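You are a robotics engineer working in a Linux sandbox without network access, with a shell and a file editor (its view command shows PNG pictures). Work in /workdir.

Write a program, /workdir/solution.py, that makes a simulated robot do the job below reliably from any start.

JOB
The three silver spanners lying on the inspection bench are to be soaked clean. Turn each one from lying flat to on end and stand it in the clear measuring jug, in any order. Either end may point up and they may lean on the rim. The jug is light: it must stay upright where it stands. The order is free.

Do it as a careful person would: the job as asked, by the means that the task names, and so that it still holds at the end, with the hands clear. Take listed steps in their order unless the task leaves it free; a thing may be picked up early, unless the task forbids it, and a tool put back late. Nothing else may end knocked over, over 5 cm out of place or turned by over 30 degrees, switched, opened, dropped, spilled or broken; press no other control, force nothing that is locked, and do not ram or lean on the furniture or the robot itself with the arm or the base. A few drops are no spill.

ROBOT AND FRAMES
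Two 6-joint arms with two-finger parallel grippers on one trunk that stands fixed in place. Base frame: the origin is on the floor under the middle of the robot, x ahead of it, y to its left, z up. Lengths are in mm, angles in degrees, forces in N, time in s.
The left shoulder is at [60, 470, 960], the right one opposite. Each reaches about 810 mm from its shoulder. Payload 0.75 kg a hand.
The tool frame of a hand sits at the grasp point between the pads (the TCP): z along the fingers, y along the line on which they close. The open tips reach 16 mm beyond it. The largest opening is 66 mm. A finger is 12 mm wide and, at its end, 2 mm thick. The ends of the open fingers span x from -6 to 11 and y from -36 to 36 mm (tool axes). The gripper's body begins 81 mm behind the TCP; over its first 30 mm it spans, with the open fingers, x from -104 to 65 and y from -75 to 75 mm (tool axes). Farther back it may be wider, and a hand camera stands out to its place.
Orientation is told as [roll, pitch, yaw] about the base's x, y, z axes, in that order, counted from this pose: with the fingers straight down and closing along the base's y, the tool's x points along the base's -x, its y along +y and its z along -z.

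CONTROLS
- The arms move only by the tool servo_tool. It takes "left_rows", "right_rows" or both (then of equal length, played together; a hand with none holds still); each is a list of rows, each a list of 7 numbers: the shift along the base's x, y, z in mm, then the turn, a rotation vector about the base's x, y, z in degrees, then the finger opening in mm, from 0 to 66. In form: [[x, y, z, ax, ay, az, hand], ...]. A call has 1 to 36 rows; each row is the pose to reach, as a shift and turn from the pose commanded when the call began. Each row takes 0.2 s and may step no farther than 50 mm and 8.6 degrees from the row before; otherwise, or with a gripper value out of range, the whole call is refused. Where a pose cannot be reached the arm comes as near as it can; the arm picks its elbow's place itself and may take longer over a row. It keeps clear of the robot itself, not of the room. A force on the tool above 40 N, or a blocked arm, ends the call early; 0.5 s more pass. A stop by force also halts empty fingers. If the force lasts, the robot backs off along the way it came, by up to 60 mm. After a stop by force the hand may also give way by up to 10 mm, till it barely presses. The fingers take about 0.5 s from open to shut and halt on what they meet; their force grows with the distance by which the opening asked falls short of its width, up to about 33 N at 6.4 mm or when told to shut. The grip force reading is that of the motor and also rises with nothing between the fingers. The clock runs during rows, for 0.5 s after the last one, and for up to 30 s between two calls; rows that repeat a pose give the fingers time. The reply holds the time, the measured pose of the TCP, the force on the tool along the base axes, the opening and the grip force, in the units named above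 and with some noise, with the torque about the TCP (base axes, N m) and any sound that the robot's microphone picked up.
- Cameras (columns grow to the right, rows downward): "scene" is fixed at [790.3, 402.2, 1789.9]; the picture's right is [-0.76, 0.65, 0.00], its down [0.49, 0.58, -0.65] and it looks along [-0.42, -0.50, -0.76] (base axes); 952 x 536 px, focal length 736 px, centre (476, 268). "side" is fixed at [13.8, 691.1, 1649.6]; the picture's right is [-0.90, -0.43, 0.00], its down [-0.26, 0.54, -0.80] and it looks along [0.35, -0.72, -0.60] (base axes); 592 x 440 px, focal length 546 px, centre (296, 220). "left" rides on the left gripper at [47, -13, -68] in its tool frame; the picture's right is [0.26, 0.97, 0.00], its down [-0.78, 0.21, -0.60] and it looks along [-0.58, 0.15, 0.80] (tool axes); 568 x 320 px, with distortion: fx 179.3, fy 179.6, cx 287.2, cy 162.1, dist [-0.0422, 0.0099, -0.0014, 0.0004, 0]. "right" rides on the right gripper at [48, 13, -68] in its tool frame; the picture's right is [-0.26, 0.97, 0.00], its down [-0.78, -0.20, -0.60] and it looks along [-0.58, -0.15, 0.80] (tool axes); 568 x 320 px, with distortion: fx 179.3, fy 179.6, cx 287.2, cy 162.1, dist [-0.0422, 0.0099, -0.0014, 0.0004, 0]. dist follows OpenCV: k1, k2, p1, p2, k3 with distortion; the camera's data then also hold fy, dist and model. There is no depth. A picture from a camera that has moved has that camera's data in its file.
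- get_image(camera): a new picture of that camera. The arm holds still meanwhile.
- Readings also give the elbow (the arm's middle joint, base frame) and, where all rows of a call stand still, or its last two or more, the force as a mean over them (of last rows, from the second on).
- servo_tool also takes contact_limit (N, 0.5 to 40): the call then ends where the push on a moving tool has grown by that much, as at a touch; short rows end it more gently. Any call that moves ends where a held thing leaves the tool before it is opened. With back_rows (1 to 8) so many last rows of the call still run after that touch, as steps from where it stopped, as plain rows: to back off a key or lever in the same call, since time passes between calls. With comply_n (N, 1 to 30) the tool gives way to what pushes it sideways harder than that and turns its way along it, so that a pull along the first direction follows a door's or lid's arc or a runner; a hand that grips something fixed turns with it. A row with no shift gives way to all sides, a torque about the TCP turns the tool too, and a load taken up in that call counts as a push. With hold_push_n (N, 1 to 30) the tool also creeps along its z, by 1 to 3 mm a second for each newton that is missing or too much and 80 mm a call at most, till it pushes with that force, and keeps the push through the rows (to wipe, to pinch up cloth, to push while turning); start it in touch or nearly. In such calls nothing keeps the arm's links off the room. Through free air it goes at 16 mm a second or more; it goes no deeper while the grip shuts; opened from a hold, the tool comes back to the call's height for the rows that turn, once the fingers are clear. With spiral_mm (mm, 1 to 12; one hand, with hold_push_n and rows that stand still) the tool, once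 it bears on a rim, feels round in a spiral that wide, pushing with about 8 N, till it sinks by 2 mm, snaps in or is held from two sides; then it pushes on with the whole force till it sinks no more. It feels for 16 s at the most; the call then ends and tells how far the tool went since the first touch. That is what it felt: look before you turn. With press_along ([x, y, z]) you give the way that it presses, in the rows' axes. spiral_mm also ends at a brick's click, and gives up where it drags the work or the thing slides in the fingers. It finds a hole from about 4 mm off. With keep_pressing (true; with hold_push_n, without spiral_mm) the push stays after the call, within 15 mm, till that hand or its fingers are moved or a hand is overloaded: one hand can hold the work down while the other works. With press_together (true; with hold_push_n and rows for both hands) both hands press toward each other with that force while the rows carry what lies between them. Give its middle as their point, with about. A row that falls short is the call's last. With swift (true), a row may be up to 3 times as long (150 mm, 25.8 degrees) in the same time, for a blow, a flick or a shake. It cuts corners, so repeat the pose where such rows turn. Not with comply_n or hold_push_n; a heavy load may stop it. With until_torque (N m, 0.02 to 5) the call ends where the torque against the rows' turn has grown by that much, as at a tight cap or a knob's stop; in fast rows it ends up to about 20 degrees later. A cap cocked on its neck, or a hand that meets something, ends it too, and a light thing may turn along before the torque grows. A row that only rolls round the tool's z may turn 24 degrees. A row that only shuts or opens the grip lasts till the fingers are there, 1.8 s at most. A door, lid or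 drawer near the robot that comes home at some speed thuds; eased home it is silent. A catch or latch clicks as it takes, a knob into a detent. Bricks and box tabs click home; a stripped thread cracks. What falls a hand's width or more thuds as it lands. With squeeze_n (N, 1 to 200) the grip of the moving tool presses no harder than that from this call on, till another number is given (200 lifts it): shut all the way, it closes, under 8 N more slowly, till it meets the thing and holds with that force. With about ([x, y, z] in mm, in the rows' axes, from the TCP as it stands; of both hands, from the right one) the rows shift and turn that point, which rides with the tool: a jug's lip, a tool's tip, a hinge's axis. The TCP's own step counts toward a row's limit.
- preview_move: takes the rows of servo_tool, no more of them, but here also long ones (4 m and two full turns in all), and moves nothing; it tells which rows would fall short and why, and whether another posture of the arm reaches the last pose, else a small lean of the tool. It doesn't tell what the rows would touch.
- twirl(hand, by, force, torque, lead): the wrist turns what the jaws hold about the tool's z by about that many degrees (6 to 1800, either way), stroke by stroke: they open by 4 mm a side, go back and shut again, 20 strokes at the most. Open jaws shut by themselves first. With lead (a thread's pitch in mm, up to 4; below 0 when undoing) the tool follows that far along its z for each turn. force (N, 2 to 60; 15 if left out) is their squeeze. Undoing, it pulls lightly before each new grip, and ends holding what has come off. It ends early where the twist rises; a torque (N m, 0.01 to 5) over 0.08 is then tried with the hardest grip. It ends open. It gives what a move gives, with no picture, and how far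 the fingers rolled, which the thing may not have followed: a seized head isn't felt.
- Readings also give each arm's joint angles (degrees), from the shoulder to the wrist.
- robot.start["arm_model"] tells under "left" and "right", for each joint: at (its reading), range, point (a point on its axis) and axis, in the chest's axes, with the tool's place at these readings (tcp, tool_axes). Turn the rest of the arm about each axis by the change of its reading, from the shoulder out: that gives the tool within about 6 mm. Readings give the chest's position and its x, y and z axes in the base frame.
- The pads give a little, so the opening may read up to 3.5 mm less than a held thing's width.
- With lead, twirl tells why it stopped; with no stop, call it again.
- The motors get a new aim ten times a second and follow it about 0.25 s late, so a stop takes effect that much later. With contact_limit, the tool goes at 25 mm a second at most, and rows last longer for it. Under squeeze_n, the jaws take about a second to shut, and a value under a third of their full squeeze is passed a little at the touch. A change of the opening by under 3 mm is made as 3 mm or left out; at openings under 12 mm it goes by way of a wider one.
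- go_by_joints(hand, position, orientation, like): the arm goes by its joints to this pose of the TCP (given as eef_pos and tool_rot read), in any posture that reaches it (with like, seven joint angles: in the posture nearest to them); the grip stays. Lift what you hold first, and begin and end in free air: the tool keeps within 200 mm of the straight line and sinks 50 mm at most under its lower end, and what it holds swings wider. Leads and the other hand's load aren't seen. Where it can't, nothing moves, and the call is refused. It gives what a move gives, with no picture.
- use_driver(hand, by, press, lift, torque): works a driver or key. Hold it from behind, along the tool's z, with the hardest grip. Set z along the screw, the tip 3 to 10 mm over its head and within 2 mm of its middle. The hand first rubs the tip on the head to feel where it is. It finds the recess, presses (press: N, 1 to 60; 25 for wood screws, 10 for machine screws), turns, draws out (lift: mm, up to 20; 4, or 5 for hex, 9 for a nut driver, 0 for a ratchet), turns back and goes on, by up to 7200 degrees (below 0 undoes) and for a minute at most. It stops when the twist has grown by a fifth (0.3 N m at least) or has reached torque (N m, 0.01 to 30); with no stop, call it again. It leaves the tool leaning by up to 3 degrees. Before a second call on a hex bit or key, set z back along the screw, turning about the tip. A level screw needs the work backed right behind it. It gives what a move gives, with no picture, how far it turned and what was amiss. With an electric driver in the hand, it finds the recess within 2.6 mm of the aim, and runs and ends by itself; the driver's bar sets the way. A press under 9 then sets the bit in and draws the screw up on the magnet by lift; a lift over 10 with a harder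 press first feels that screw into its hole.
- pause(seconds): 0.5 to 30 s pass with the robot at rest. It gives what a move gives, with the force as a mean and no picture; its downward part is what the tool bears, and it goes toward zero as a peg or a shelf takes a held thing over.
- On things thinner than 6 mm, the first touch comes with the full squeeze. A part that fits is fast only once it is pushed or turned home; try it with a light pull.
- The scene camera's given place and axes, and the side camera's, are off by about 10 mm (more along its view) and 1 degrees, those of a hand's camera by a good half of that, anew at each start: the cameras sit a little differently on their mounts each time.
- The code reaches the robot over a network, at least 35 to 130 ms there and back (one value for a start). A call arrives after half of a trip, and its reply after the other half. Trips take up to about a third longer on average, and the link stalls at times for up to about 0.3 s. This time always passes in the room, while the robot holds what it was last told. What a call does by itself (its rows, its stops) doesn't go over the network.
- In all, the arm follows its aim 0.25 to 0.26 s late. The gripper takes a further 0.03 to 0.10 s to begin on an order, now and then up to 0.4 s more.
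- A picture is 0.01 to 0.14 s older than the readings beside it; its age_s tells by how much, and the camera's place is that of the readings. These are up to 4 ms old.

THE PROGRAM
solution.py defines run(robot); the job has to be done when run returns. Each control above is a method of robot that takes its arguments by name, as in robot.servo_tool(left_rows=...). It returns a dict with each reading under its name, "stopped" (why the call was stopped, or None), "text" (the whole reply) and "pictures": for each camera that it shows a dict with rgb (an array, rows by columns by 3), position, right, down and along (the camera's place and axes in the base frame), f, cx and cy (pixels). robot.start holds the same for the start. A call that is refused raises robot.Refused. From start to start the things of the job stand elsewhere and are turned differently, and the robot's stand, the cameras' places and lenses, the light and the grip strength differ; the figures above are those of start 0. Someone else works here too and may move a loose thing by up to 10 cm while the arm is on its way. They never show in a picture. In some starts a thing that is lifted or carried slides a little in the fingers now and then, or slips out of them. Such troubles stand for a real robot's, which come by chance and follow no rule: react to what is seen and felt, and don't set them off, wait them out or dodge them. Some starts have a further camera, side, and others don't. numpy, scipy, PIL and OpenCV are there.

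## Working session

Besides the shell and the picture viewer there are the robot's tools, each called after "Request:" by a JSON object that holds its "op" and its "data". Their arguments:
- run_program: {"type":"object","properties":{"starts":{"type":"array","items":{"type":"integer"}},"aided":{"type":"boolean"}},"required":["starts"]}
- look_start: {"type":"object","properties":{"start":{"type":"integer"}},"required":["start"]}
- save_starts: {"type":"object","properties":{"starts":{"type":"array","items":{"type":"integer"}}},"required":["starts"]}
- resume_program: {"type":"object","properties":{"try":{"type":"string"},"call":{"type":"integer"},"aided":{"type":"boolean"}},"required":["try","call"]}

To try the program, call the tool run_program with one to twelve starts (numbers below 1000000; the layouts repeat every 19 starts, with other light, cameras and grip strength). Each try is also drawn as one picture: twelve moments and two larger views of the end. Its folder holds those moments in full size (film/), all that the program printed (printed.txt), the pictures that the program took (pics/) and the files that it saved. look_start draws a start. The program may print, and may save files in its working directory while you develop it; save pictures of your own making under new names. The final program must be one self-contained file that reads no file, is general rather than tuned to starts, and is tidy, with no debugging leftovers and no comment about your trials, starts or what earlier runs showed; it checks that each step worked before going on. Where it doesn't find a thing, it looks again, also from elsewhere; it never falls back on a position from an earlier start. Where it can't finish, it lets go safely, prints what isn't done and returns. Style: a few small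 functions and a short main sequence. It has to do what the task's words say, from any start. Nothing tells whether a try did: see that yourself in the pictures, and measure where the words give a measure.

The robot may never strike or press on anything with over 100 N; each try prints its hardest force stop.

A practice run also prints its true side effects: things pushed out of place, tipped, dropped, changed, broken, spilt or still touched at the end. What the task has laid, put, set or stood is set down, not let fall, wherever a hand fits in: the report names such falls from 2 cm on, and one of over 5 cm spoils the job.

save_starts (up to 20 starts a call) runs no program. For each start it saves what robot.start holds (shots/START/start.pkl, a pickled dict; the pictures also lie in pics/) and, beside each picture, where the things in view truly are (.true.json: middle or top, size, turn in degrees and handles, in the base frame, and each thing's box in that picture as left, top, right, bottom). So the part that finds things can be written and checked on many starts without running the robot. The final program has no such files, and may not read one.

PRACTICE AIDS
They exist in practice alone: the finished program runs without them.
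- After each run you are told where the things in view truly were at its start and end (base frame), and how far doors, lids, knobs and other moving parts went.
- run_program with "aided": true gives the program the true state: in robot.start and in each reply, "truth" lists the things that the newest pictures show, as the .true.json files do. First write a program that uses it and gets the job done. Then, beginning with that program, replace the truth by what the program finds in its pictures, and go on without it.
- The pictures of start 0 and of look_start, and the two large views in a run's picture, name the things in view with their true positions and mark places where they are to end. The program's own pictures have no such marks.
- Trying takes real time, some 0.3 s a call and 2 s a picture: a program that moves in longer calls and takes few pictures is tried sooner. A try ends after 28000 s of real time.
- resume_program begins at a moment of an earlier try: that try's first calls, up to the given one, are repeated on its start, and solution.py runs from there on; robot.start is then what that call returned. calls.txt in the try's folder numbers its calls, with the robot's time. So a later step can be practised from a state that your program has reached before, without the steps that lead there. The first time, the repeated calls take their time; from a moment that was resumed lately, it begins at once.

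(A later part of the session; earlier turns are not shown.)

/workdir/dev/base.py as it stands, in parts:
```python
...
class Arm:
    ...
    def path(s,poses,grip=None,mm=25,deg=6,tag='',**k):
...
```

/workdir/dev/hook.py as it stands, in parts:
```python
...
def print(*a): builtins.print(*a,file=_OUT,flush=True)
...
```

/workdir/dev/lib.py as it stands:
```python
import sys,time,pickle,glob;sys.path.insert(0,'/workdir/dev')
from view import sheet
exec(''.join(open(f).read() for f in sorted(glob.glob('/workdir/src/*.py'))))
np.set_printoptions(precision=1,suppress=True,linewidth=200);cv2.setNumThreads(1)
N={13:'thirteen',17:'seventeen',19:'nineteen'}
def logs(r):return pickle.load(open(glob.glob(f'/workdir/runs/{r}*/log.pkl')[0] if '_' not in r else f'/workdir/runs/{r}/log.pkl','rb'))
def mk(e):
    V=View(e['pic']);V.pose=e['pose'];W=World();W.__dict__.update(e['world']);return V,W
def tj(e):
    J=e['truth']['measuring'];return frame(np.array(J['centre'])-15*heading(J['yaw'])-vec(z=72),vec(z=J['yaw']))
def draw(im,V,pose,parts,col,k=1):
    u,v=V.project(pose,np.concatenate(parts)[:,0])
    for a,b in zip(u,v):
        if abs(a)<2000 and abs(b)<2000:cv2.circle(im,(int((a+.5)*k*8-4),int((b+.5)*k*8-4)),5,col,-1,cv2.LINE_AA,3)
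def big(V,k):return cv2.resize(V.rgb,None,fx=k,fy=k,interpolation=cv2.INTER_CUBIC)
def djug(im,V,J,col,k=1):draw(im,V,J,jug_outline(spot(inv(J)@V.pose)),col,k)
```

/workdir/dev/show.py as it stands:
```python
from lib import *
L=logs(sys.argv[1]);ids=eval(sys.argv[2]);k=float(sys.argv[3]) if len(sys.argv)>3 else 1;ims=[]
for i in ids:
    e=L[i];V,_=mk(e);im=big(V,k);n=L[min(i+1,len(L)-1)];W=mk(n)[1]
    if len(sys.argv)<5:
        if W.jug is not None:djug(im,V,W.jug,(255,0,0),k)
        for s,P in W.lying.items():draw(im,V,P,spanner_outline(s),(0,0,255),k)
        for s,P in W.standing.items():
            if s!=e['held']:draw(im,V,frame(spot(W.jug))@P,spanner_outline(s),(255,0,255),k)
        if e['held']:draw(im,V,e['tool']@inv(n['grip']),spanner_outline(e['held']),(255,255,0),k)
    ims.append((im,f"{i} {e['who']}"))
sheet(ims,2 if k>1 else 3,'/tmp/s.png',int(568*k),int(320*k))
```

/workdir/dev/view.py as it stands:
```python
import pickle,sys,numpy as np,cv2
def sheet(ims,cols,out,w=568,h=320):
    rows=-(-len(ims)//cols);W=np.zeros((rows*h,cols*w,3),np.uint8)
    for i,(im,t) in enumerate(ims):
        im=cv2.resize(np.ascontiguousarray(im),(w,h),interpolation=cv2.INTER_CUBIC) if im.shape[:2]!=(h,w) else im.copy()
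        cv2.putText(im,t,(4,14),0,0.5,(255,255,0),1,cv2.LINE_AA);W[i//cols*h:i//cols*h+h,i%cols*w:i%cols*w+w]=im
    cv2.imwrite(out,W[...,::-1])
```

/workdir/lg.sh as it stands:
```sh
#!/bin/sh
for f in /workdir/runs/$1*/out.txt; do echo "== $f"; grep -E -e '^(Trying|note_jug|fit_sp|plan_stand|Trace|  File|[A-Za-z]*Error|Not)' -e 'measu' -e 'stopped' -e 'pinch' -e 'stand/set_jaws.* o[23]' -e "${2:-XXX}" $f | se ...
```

```bash
cd /workdir; ./lg.sh 016 note_grip
```

```text
== /workdir/runs/016_start0/out.txt
note_jug: True [-14.2 13.1 0. ] score 0.33 z 4 sag [-1.2 3.4]
fit_spanner: 0.81 shift [3.2 13.2 4.7] turn [0.8 -0.1 -3. ] err [-0.5 -4.4 6.7]
 #13 30s grasp/pinch r p[324 -87 883] F[2 -1 15] o13.8 
note_grip: 0.19 tip[33. -1.2 -4.2] lean24 az-1 side-0 true [-4.6 -5.3 -10.7]
plan_stand: 9.1 foot[5. 8.] lean16 az30 tool36 q[556. 32. 73. 38. 53. 124.] entry[554. 26. 58. 50. 58. 120.] centre [557.6 -58. 950.1]
 #16 34s stand/travel r n35 d[66 -94 204 -17 -105 126 0] p[326 -93 992] F[-4 -4 -2] o0.0 stopped in row 4 (right hand): the held thing left the tool [thirt [322 -62 864] y-91 t1 z-2]
Trying again: the spanner slipped out
note_jug: True [58.5 77.1 0. ] score 0.18 z -27 sag [-3.6 0.3]
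fit_spanner: 0.49 shift [37.1 -14.8 0.1] turn [-0.1 3.4 -0.1] err [0.5 6.1 2.1]
Trying again: the spanner has moved
note_jug: True [-2.4 18.2 0. ] score 0.27 z 2 sag [-2.9 1.3]
fit_spanner: 0.83 shift [2.5 4.6 6.9] turn [2.8 -0. -3.3] err [0.9 -1.2 8.9]
 #40 77s grasp/pinch r p[325 -97 883] F[-3 -5 6] o13.8 
note_grip: 0.18 tip[31.1 -0.7 -5.7] lean22 az-0 side-0 true [-1.8 -3.9 -10. ]
plan_stand: 10.6 foot[-2. 8.] lean19 az12 tool25 q[560. 34. 72. 27. 49. 143.] entry[538. 31. 57. 40. 44. 134.] centre [560.8 -62.8 948.8]
note_grip: 0.24 tip[33. -0.7 -3.3] lean26 az-1 side1 true [-5.6 4.2 -7. ]
note_jug: True [-8.2 -0.8 0. ] score 0.37 z 14 sag [1.2 1.8]
note_grip: 0.22 tip[29.9 -0.7 -4.1] lean26 az-1 side1 true [-5.1 7.1 -9.9]
 #56 103s seat/move r n8 d[5 6 -28 -2 2 0 0] p[557 -62 990] F[-16 -12 1] o13.8 [measu [565 -88 933] y0 t1 z-1] [thirt [551 -52 949] y53 t71 z4]
 #58 105s stand/set_jaws r p[556 -62 994] F[-20 -13 -4] o27.8 [thirt [542 -72 942] y38 t89 z-3]
note_jug: True [6.9 14.7 0. ] score 0.25 z -12 sag [-1.3 -2.6]
note_jug: True [-10.3 14.5 0. ] score 0.29 z 2 sag [-2. 1.8]
fit_spanner: 0.72 shift [10.6 16.4 -1.3] turn [-1.5 -1.6 -2.2] err [3.7 -1.1 -0.3]
 #75 138s grasp/pinch r p[444 -92 883] F[-4 -1 8] o21.1 [ninet [459 -50 865] y-115 t1 z-2]
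 #80 146s lay_down/move r n16 d[-127 -6 2 -1 0 0 0] p[351 -94 912] F[1 4 3] o0.0 stopped in row 13 (right hand): the held thing left the tool [ninet [392 -55 869] y-117 t3 z-1]
Trying again: the spanner slipped out
note_jug: True [-11.5 13.1 0. ] score 0.31 z 2 sag [-1.6 2.3]
fit_spanner: 0.35 shift [6.4 15. 5.6] turn [4. -0.2 -1.3] err [2.7 -6.1 6.6]
Trying again: the spanner has moved
note_jug: True [-12.8 13.5 0. ] score 0.31 z -2 sag [-1.4 1.8]
fit_spanner: 0.30 shift [-1.7 12.3 8.2] turn [3. -1.5 -3.2] err [-2.2 2.5 9.2]
Trying again: the spanner has moved
note_jug: True [-11.4 13.5 0. ] score 0.31 z -1 sag [-1.5 1.9]
Trying again: the spanner is not where it was
note_jug: True [-10.2 12.6 0. ] score 0.32 z -1 sag [-1.6 2.1]
fit_spanner: 0.36 shift [-1.9 11. 4.8] turn [3.3 -0.8 -1.3] err [-0.1 2.9 5.8]
Trying again: the spanner has moved
note_jug: True [-9.9 13.4 0. ] score 0.31 z -1 sag [-1.7 2.2]
fit_spanner: 0.27 shift [-0.7 4.7 -3.8] turn [-2.3 -0.6 1.4] err [-6.1 2.2 -2.8]
Trying again: the spanner has moved
note_jug: True [-10.8 13.3 0. ] score 0.31 z 0 sag [-1.4 2. ]
Trying again: the spanner is not where it was
note_jug: True [-11.3 14.9 0. ] score 0.31 z -2 sag [-1.4 1.7]
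fit_spanner: 0.40 shift [1.5 13.2 6. ] turn [3.1 -1.7 -1.4] err [0.5 2.2 7. ]
Trying again: the spanner has moved
note_jug: True [-10.1 13.7 0. ] score 0.31 z -1 sag [-1.6 2. ]
Trying again: the spanner is not where it was
== /workdir/runs/016_start4/out.txt
note_jug: True [-5.6 -5.1 0. ] score 0.35 z -1 sag [1.1 2. ]
fit_spanner: 0.24 shift [-5.5 3.1 1.9] turn [-1.2 -0.1 2.2] err [-0.2 -57.5 2.9]
Trying again: the spanner has moved
note_jug: True [-11.7 -7.5 0. ] score 0.34 z 3 sag [2.3 2.4]
fit_spanner: 0.94 shift [-9.4 1.1 0.1] turn [-0.5 1.2 -0.8] err [-5.6 6.4 2.1]
 #24 50s grasp/pinch l p[367 103 875] F[-3 4 8] o12.0 [thirt [369 48 864] y-89 t1 z-2]
note_grip: 0.19 tip[-56. -0.1 -6.6] lean21 az-180 side-0 true [5.5 5.2 -1.1]
plan_stand: 25.0 foot[13. 23.] lean11 az-17 tool14 q[582. -44. 76. 29. 32. 152.] entry[582. -45. 61. 23. 35. 156.] centre [633.5 4.3 951.9]
note_grip: 0.24 tip[-52.4 0.6 -4.4] lean29 az180 side1 true [5.5 -3. -13. ]
note_jug: True [-3.8 -6.4 0. ] score 0.32 z 2 sag [2.9 2.5]
note_grip: 0.20 tip[-52. 0.3 -4.1] lean27 az180 side1 true [2.7 -4.2 -12.7]
 #42 80s stand/set_jaws l p[627 -3 1006] F[-19 20 -2] o25.6 [thirt [592 9 937] y8 t124 z1]
 #43 81s stand/move l n6 d[-15 8 30 0 0 0 26] p[615 2 1008] F[23 -22 0] o25.6 [measu [614 11 932] y0 t0 z0] [thirt [590 13 936] y5 t127 z2]
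note_jug: True [-5.2 -5.5 0. ] score 0.28 z -2 sag [2.5 3.9]
note_jug: True [-2.8 -5.3 0. ] score 0.34 z -4 sag [0.8 2.1]
fit_spanner: 0.60 shift [-4.3 2.9 -0.5] turn [0.3 0.1 -0.6] err [1.7 2.8 0.5]
 #63 123s grasp/pinch l p[432 121 875] F[5 -6 9] o16.8 [seven [432 115 865] y-90 t1 z-2]
note_jug: True [-8.2 -7.3 0. ] score 0.32 z 4 sag [1.9 1.9]
fit_spanner: 0.63 shift [-7. -0.6 -0.1] turn [0.8 0.7 0.3] err [-5.6 5.8 0.9]
 #85 167s grasp/pinch l p[356 114 875] F[-4 1 8] o31.6 
Trying again: the fingers missed the shank
note_jug: True [-8.4 -7.8 0. ] score 0.31 z -1 sag [2.1 2.1]
fit_spanner: 0.64 shift [-8.3 -1.2 1.9] turn [1.3 0.1 -0.4] err [-6. 5.9 2.9]
 #99 196s grasp/pinch l p[358 114 875] F[-7 6 8] o36.0 
Trying again: the fingers missed the shank
note_jug: True [-11.4 -7.2 0. ] score 0.32 z -1 sag [2.4 2.2]
fit_spanner: 0.62 shift [-9.8 1.8 0.4] turn [-0. 0.2 -0.7] err [-4.9 6.7 1.4]
 #113 224s grasp/pinch l p[359 115 875] F[-5 4 8] o36.8 
Trying again: the fingers missed the shank
note_jug: True [-7.5 -8.8 0. ] score 0.31 z -4 sag [1.9 2.2]
fit_spanner: 0.68 shift [-9.2 -1. 0.4] turn [0.2 0.9 -0.5] err [-4.9 5.1 1.4]
 #128 254s grasp/pinch l p[358 112 875] F[-6 4 10] o34.4 
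Trying again: the fingers missed the shank
note_jug: True [-11.4 -7.2 0. ] score 0.31 z 0 sag [2.4 2. ]
fit_spanner: 0.74 shift [-12.6 0.3 0.7] turn [-0.5 0.8 -0.6] err [-6.6 10.3 1.7]
 #145 288s grasp/pinch l p[361 116 874] F[-1 0 6] o42.2 
Trying again: the fingers missed the shank
note_jug: True [-12.3 -6.7 0. ] score 0.31 z -3 sag [2.5 2.2]
fit_spanner: 0.62 shift [-9.2 2.1 1.2] turn [0.3 -0.6 -0.9] err [-5.2 6.8 2.2]
 #161 320s grasp/pinch l p[360 115 874] F[-9 10 9] o40.2 
Trying again: the fingers missed the shank
note_jug: True [-8.6 -7.6 0. ] score 0.31 z -4 sag [2. 2.1]
fit_spanner: 0.69 shift [-8. -0.7 1.3] turn [0.5 -1.2 -0.6] err [-5.7 5.4 2.3]
 #175 345s grasp/pinch l p[357 112 875] F[0 -1 9] o16.0 [seven [358 54 865] y-89 t1 z-2]
note_grip: 0.22 tip[-63.5 2. -4.6] lean12 az179 side0 true [2.9 4.7 0.2]
plan_stand: 10.3 foot[-4. -22.] lean13 az-7 tool-11 q[569. -40. 75. -28. 23. -149.] entry[564. -38. 61. -35. 24. -144.] centre [596.5 -20.2 964.3]
note_grip: 0.32 tip[-61.5 -0.3 -7.1] lean14 az179 side0 true [0.5 -0.1 0.3]
note_jug: True [-4.4 -4.7 0. ] score 0.34 z 1 sag [3. 2.1]
 #187 374s stand/move l n6 d[3 -22 -56 3 3 0 0] p[589 -17 1039] F[-13 11 0] o15.8 [measu [569 -5 932] y1 t0 z0] [seven [594 -14 985] y137 t81 z24] [thirt [544 -4 937] y4 t126 z3]
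note_grip: 0.17 tip[-67.2 1.3 -3.8] lean5 az-179 side-0 true [-1.1 -6. -1.1]
 #190 378s seat/move l n7 d[4 -4 -27 2 1 0 0] p[592 -27 1018] F[-17 14 0] o15.8 [measu [570 -6 933] y1 t1 z-1] [seven [596 -24 964] y138 t80 z3] [thirt [544 -4 936] y0 t123 z0]
 #192 379s stand/set_jaws l p[593 -29 1019] F[-17 13 -1] o29.8 [measu [569 -5 932] y1 t0 z0] [seven [593 -28 964] y126 t79 z3] [thirt [543 -3 936] y0 t123 z-1]
 #193 381s stand/move l n6 d[-11 14 28 0 0 0 30] p[584 -20 1022] F[20 -15 -2] o29.8 [measu [568 -4 932] y1 t0 z0] [seven [546 -32 957] y27 t95 z-3]
note_jug: True [-6.3 -3.1 0. ] score 0.25 z -4 sag [3. 2.8]
note_jug: True [-22.9 -4.4 0. ] score 0.19 z 1 sag [4.4 3.1]
fit_spanner: 0.72 shift [-7.1 9.6 2.1] turn [0.8 -0.7 -0.9] err [-12.7 2.9 3.1]
 #209 418s grasp/pinch l p[474 60 876] F[-6 4 8] o19.6 [ninet [483 48 865] y-84 t1 z-2] [measu [570 -4 932] y2 t0 z0] [seven [540 -11 948] y-2 t123 z-1] [thirt [545 -1 935] y2 t123 z-1]
 #212 420s lay_down/move l n2 d[2 -2 15 -1 -1 0 0] p[471 61 881] F[4 -5 -9] o19.0 [ninet [481 49 869] y-82 t3 z-3] [measu [572 -3 932] y1 t0 z0] [seven [542 -10 948] y-2 t123 z-1] [thirt [547 1 935] y2 t123 z-1
 #213 421s lay_down/move l n2 d[2 -1 10 -1 -1 0 0] p[474 60 890] F[9 -7 -9] o18.8 [ninet [485 47 878] y-80 t8 z-3] [measu [577 0 932] y2 t0 z0] [seven [547 -8 948] y-2 t123 z-1] [thirt [552 3 935] y3 t123 z-1]
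note_jug: True [-16. -7.3 0. ] score 0.27 z -9 sag [3.2 2.9]
fit_spanner: 0.73 shift [6.6 7.4 -0.7] turn [1.4 0.4 -2.5] err [-3.5 -10.5 0.3]
 #235 458s grasp/pinch l p[365 96 876] F[-1 0 7] o18.0 [ninet [376 49 865] y-77 t1 z-2]
note_grip: 0.25 tip[-57. 0.1 -4.7] lean12 az179 side1 true [-10. 3.8 -0.7]
plan_stand: 8.0 foot[-20. 9.] lean18 az26 tool9 q[548. -44. 73. 20. 22. 152.] entry[542. -49. 59. 43. 23. 136.] centre [584.6 9.5 969. ]
note_grip: 0.34 tip[-54.7 1. -4.2] lean16 az179 side1 true [-10.1 -2.7 -5.4]
note_jug: True [1.8 -6.5 0. ] score 0.26 z -5 sag [2.4 2.5]
 #252 484s stand/move l n1 d[0 -2 -6 -1 1 0 0] p[586 7 1056] F[-14 14 1] o18.0 [ninet [595 3 1001] y-129 t89 z32] [measu [575 -1 932] y1 t0 z0] [seven [544 -8 948] y-4 t123 z-1]
note_grip: 0.15 tip[-64.7 1.2 -6.6] lean16 az-179 side-1 true [-7.4 -4.9 -10.3]
 #259 491s stand/set_jaws l p[592 4 1054] F[8 -7 3] o32.0 [ninet [603 4 998] y-153 t86 z28]
note_jug: True [-4.2 -0.3 0. ] score 0.28 z -2 sag [2.5 2.9]
== /workdir/runs/016_start7/out.txt
note_jug: True [0.6 -0.6 0. ] score 0.36 z -1 sag [1.9 2.8]
Trying again: the spanner is not where it was
note_jug: True [-0.6 0.2 0. ] score 0.35 z -2 sag [2.1 2.7]
fit_spanner: 0.99 shift [2.5 -6.9 -2. ] turn [0.9 -0.9 -3.2] err [-5.9 -2.2 -0. ]
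 #21 37s grasp/pinch l p[264 198 876] F[3 1 2] o20.7 stopped in row 7 (left hand): the force on the tool passed its limit at 40 N (the readings are from after the stop) 
Trying again: stopped in row 7 (left hand): the force on the tool passed its limit at 40 N (the readings are from after the stop)
note_jug: True [-0.2 3.5 0. ] score 0.36 z -2 sag [1.9 2.5]
fit_spanner: 1.02 shift [3.7 -6.5 -1.6] turn [1.7 -0.9 -2.9] err [-5.5 -1.5 0.4]
 #36 64s grasp/pinch l p[262 198 876] F[-3 1 12] o11.6 [thirt [268 149 864] y-87 t1 z-2]
note_grip: 0.17 tip[-50. -0.8 -5.3] lean30 az178 side0 true [-2. 7.4 -1.4]
plan_stand: 0.5 foot[1. 14.] lean15 az29 tool44 q[524. -48. 70. 45. 57. 113.] entry[535. -55. 55. 55. 66. 113.] centre [532.1 116.4 950.4]
note_grip: 0.17 tip[-47.6 -0.3 -5.8] lean32 az177 side2 true [5.1 0.5 -2.6]
note_jug: True [1.3 -1.8 0. ] score 0.34 z 0 sag [1.4 2.3]
note_grip: 0.17 tip[-52.6 0.1 -3.2] lean27 az179 side-0 true [10.3 -3. -4.9]
 #52 90s seat/move l n8 d[7 -2 -28 1 2 0 0] p[539 112 1010] F[-11 11 6] o11.6 [measu [516 110 933] y0 t1 z-2] [thirt [536 119 948] y175 t71 z3]
 #54 92s stand/set_jaws l p[537 112 1009] F[-6 5 0] o25.5 [measu [515 111 933] y1 t0 z0] [thirt [532 115 946] y164 t78 z-1]
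note_jug: False [1.3 -2.5 0. ] score 0.15 z 4 sag [1.4 2.3]
note_jug: True [3.4 4.5 0. ] score 0.33 z 4 sag [2.2 1.9]
fit_spanner: 0.77 shift [6.4 -4. -0.5] turn [2.9 -0.5 -2.3] err [-2.7 -0.1 0.5]
 #70 123s grasp/pinch l p[330 206 876] F[-3 2 15] o16.0 [seven [333 149 865] y-89 t1 z-2]
note_grip: 0.18 tip[-59.7 3.1 -5.8] lean22 az179 side0 true [0. 6. -1.2]
plan_stand: 1.0 foot[-6. -17.] lean16 az-15 tool-14 q[472. -37. 68. -32. 24. -140.] entry[474. -32. 51. -43. 29. -134.] centre [501. 78.1 963. ]
note_grip: 0.26 tip[-57.1 -0.1 -8.4] lean31 az-180 side-0 true [-3. -2.1 -10.5]
note_jug: True [-2.7 -5.9 0. ] score 0.27 z -9 sag [1.4 2.1]
note_grip: 0.19 tip[-59.3 0.8 -5. ] lean30 az179 side1 true [-3.5 -7.3 -8.4]
 #86 153s stand/set_jaws l p[502 68 1020] F[-8 6 0] o29.9 [seven [525 74 963] y164 t78 z2]
note_jug: True [3.6 -4.3 0. ] score 0.26 z -5 sag [-0.6 3.6]
note_jug: True [2.7 2. 0. ] score 0.26 z 14 sag [2.4 2.2]
fit_spanner: 0.68 shift [-8.9 -2.5 2.5] turn [-0.5 0.7 -2.9] err [-2.8 11.1 3.5]
 #103 188s grasp/pinch l p[389 204 876] F[4 -3 12] o18.0 
note_grip: 0.18 tip[-56.2 3.9 -1.7] lean11 az178 side0 true [11.7 3.9 -0.5]
plan_stand: 6.9 foot[-32. -3.] lean29 az9 tool12 q[484. -42. 69. 26. 28. 148.] entry[437. -46. 52. 71. 19. 106.] centre [518.1 102.6 960.8]
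note_grip: 0.20 tip[-56.8 0.5 -10.2] lean20 az-179 side-0 true [19.3 1.5 -6.4]
note_jug: True [-2.2 -1.7 0. ] score 0.30 z 5 sag [3.6 1.3]
note_grip: 0.23 tip[-55.7 1. -7. ] lean18 az180 side-1 true [13.3 -4.6 -8.3]
 #118 213s seat/move l n10 d[13 -5 -33 2 4 1 0] p[528 94 1012] F[-1 1 4] o18.0 [ninet [514 106 959] y154 t59 z3] [measu [516 110 933] y1 t0 z-1] [seven [511 87 953] y153 t60 z2] [thirt [533 114 947] y163 t78 z0
 #119 214s stand/seat l n1 d[0 0 16 0 0 0 0] p[527 95 1012] F[-8 9 -4] o18.0 [ninet [512 108 959] y154 t59 z3] [measu [515 111 932] y1 t0 z0] [seven [510 88 953] y152 t60 z1]
 #120 215s stand/set_jaws l p[527 96 1012] F[-9 9 -2] o32.0 [ninet [513 108 958] y155 t59 z2] [thirt [533 117 946] y168 t71 z1]
note_jug: False [-2.2 -1.7 0. ] score 0.13 z -3 sag [3.6 1.3]
```

```bash
cd /workdir; grep -B5 -A1 '#85 ' runs/016_start4/out.txt | cut -c1-170; grep -B4 '#21 ' runs/016_start7/out.txt | cut -c1-150;  grep -E -e plan_pick -e note_sp -e '#7[0-5] ' runs/016_start0/out.txt | head -30| cut -c1-190; grep -e plan_pick runs/016_start4/out.txt | sed 's/(.*//' | uniq; python3 - <<'E'
import sys;sys.path.insert(0,'dev')
from lib import *
for r in('016_start4','016_start0'):print([(i,e['who'][:2],e['n']) for i,e in enumerate(logs(r))])
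E
```

```text
fit_spanner: 0.63 shift [-7.  -0.6 -0.1] turn [0.8 0.7 0.3] err [-5.6  5.8  0.9] (0.1s)
  #81 155s grasp/move l n1 d[  0  -7 -10  -2   0   0  48] p[361 112 911] F[1 0 6] o47.8  
  #82 157s grasp/move l n4 d[ -2   1 -18   0   0   0  48] p[360 112 893] F[0 0 6] o47.8  
  #83 158s seat/move l n6 d[ -1   2 -23   0   0   0  48] p[359 113 875] F[ 2 -3 17] o47.2  
  #84 159s grasp/seat l n1 d[ 0  0  5  0  0  0 48] p[358 114 875] F[-2  2  6] o47.8  
  #85 167s grasp/pinch l n11 d[0 0 0 0 0 0 0] p[356 114 875] F[-4  1  8] o31.6  
Trying again: the fingers missed the shank
  #17 31s grasp/move l n1 d[-2  0 -8  1  1 -1 48] p[267 199 905] F[-2  2  2] o47.9  
  #18 32s grasp/move l n3 d[  0   0 -13   0   0   0  48] p[267 197 893] F[ 2 -1  7] o47.9  
  #19 34s seat/move l n6 d[  1   2 -24   0   0   0  48] p[267 198 876] F[ 1  8 29] o49.0  
  #20 35s grasp/seat l n1 d[ 0  0  7  0  0  0 48] p[267 198 876] F[0 2 8] o47.9  
  #21 37s grasp/pinch l n11 d[0 0 0 0 0 0 0] p[264 198 876] F[3 1 2] o20.7 stopped in row 7 (left hand): the force on the tool passed its limit at 40 
note_spanners: 1.13/214 1.13/209 1.06/181 -> 19:[-15.2   5.7   1. ] y-92 17:[-14.6   8.2   1. ] y-91 13:[-14.4   9.2   2. ] y-91 (0.9s)
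plan_pick: right 13 tip[29.8  0.  -6. ] lean28 az0 side0  (3.0s)
note_spanners: 1.14/205 0.89/176 -> 17:[-14.5   3.2   1. ] y-87 13:[-13.8  -2.    2. ] y-87 (0.8s)
plan_pick: right 13 tip[29.8  0.  -6. ] lean28 az0 side0  (1.4s)
plan_pick: right 13 tip[29.8  0.  -6. ] lean28 az0 side0  (2.5s)
note_spanners: 0.71/210 0.65/249 -> 13:[15.4 43.2  2. ] y-90 19:[-36.3  62.3   1. ] y-91 (0.5s)
plan_pick: right 13 tip[29.8  0.  -6. ] lean-4 az0 side0  (2.0s)
plan_pick: right 13 tip[29.8  0.  -6. ] lean-4 az0 side0  (2.7s)
note_spanners: 0.83/198 0.76/186 0.74/174 -> 19:[-65.5   7.6   1. ] y-87 17:[52.4 24.5  1. ] y92 13:[-3.7  1.2  2. ] y-88 (0.6s)
plan_pick: right 13 tip[29.8  0.  -6. ] lean28 az0 side0  (2.1s)
plan_pick: right 19 tip[36.7  0.  -6. ] lean28 az0 side0  (1.2s)
note_spanners: 1.17/203 1.15/214 -> 17:[-13.1   4.3   1. ] y-87 19:[-13.3   8.6   1. ] y-87 (0.6s)
plan_pick: right 19 tip[41.  0. -6.] lean32 az-20 side-6 drag to [319.5 -54.4 866. ] (0.8s)
  #70 pic right 
  #71 131s grasp/move r n5 d[ 26  25 -13  13   7 -24  48] p[439 -98 902] F[-5 -3  3] o47.7  
  #72 132s grasp/move r n2 d[  2   1 -10   0   1  -1  48] p[440 -98 891] F[-8 -8  2] o47.7  
  #73 134s seat/move r n6 d[  1   1 -22   0   0   0  48] p[445 -94 884] F[-6 -7 16] o48.0  
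  #74 135s grasp/seat r n1 d[ 0  0 15  0  0  0 48] p[444 -95 884] F[-6 -4  0] o47.7  
  #75 138s grasp/pinch r n11 d[0 0 0 0 0 0 0] p[444 -92 883] F[-4 -1  8] o21.1   [ninet [459 -50 865] y-115 t1 z-2]
plan_pick: right 17 tip[34.3  0.  -6. ] lean28 az0 side0  (1.7s)
note_spanners: 0.88/200 -> 17:[-12.6  -0.6   1. ] y-87 (0.6s)
plan_pick: right 17 tip[34.3  0.  -6. ] lean28 az0 side0  (1.9s)
note_spanners: 0.84/218 -> 17:[-6.5 -3.2  1. ] y-117 (0.7s)
note_spanners: 0.70/224 -> 19:[ 7.3 -0.2 -3. ] y-113 (0.7s)
plan_pick: right 17 tip[34.3  0.  -6. ] lean28 az0 side0  (0.8s)
note_spanners: 0.87/202 -> 17:[-14.4   0.2   1. ] y-87 (0.6s)
plan_pick: right 17 tip[34.3  0.  -6. ] lean28 az0 side0  (0.9s)
plan_pick: right 17 tip[34.3  0.  -6. ] lean28 az0 side0  (1.8s)
note_spanners: 0.91/215 -> 19:[-12.    3.1  -3. ] y-113 (0.6s)
note_spanners: 0.91/217 -> 19:[-17.3   5.9  -3. ] y-117 (0.7s)
plan_pick: left 17 tip[-54.5   0.   -6. ] lean12 az180 side0  
plan_pick: left 13 tip[-47.2   0.   -6. ] lean20 az180 side0  
plan_pick: left 17 tip[-54.5   0.   -6. ] lean12 az180 side0  
plan_pick: left 17 tip[ 0.  0. -6.] lean-0 az0 side0 drag to [364.4  56.4 866. ] 
plan_pick: left 17 tip[-54.5   0.   -6. ] lean12 az180 side0  
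plan_pick: left 19 tip[ 0.  0. -6.] lean44 az-156 side0 drag to [364.4  56.4 866. ] 
plan_pick: left 19 tip[ 0.  0. -6.] lean44 az-174 side6 drag to [364.4  56.4 866. ] 
plan_pick: left 19 tip[-58.3   0.   -6. ] lean12 az180 side0  
[(0, 'su', 0), (1, 'su', 0), (2, 'ch', 3), (3, 'gr', 6), (4, 'ch', 12), (5, 'gr', 15), (6, 'st', 26), (7, 'st', 29), (8, 'st', 39), (9, 'st', 47), (10, 'ch', 51), (11, 'gr', 54), (12, 'ch', 77), (13, 'gr', 80), (14, 'ch', 91), (15, 'gr', 94), (16, 'ch', 105), (17, 'gr', 108), (18, 'ch', 119), (19, 'gr', 122), (20, 'ch', 134), (21, 'gr', 137), (22, 'ch', 151), (23, 'gr', 154), (24, 'ch', 167), (25, 'gr', 170), (26, 'st', 177), (27, 'st', 180), (28, 'st', 189), (29, 'st', 197), (30, 'ch', 200), (31, 'gr', 203), (32, 'ch', 225), (33, 'gr', 228), (34, 'st', 237), (35, 'st', 240), (36, 'st', 256), (37, 'st', 264)]
[(0, 'su', 0), (1, 'su', 0), (2, 'ch', 3), (3, 'gr', 6), (4, 'st', 15), (5, 'ch', 21), (6, 'gr', 24), (7, 'ch', 30), (8, 'gr', 34), (9, 'st', 42), (10, 'st', 47), (11, 'st', 55), (12, 'st', 63), (13, 'ch', 67), (14, 'gr', 70), (15, 'ch', 85), (16, 'gr', 88), (17, 'su', 95), (18, 'su', 95), (19, 'ch', 98), (20, 'gr', 101), (21, 'ch', 107), (22, 'su', 113), (23, 'su', 113), (24, 'ch', 116), (25, 'gr', 119), (26, 'ch', 125), (27, 'gr', 128), (28, 'ch', 134), (29, 'su', 140), (30, 'su', 140), (31, 'ch', 143), (32, 'gr', 146), (33, 'ch', 152)]
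```

```bash
cd /workdir; sed -i 's/^L=logs(sys.argv\[1\]);ids=eval(sys.argv\[2\]);/ids=[(logs(r),i) for r,I in zip(sys.argv[1].split("+"),sys.argv[2].split("+")) for i in eval(I+",")];/; s/^for i in ids:/for L,i in ids:/' dev/show.py; python3 dev/show.py 016_start4+016_start0 9,27,28,35,36,37+5,12,15 1
```

```text
(no output)
```

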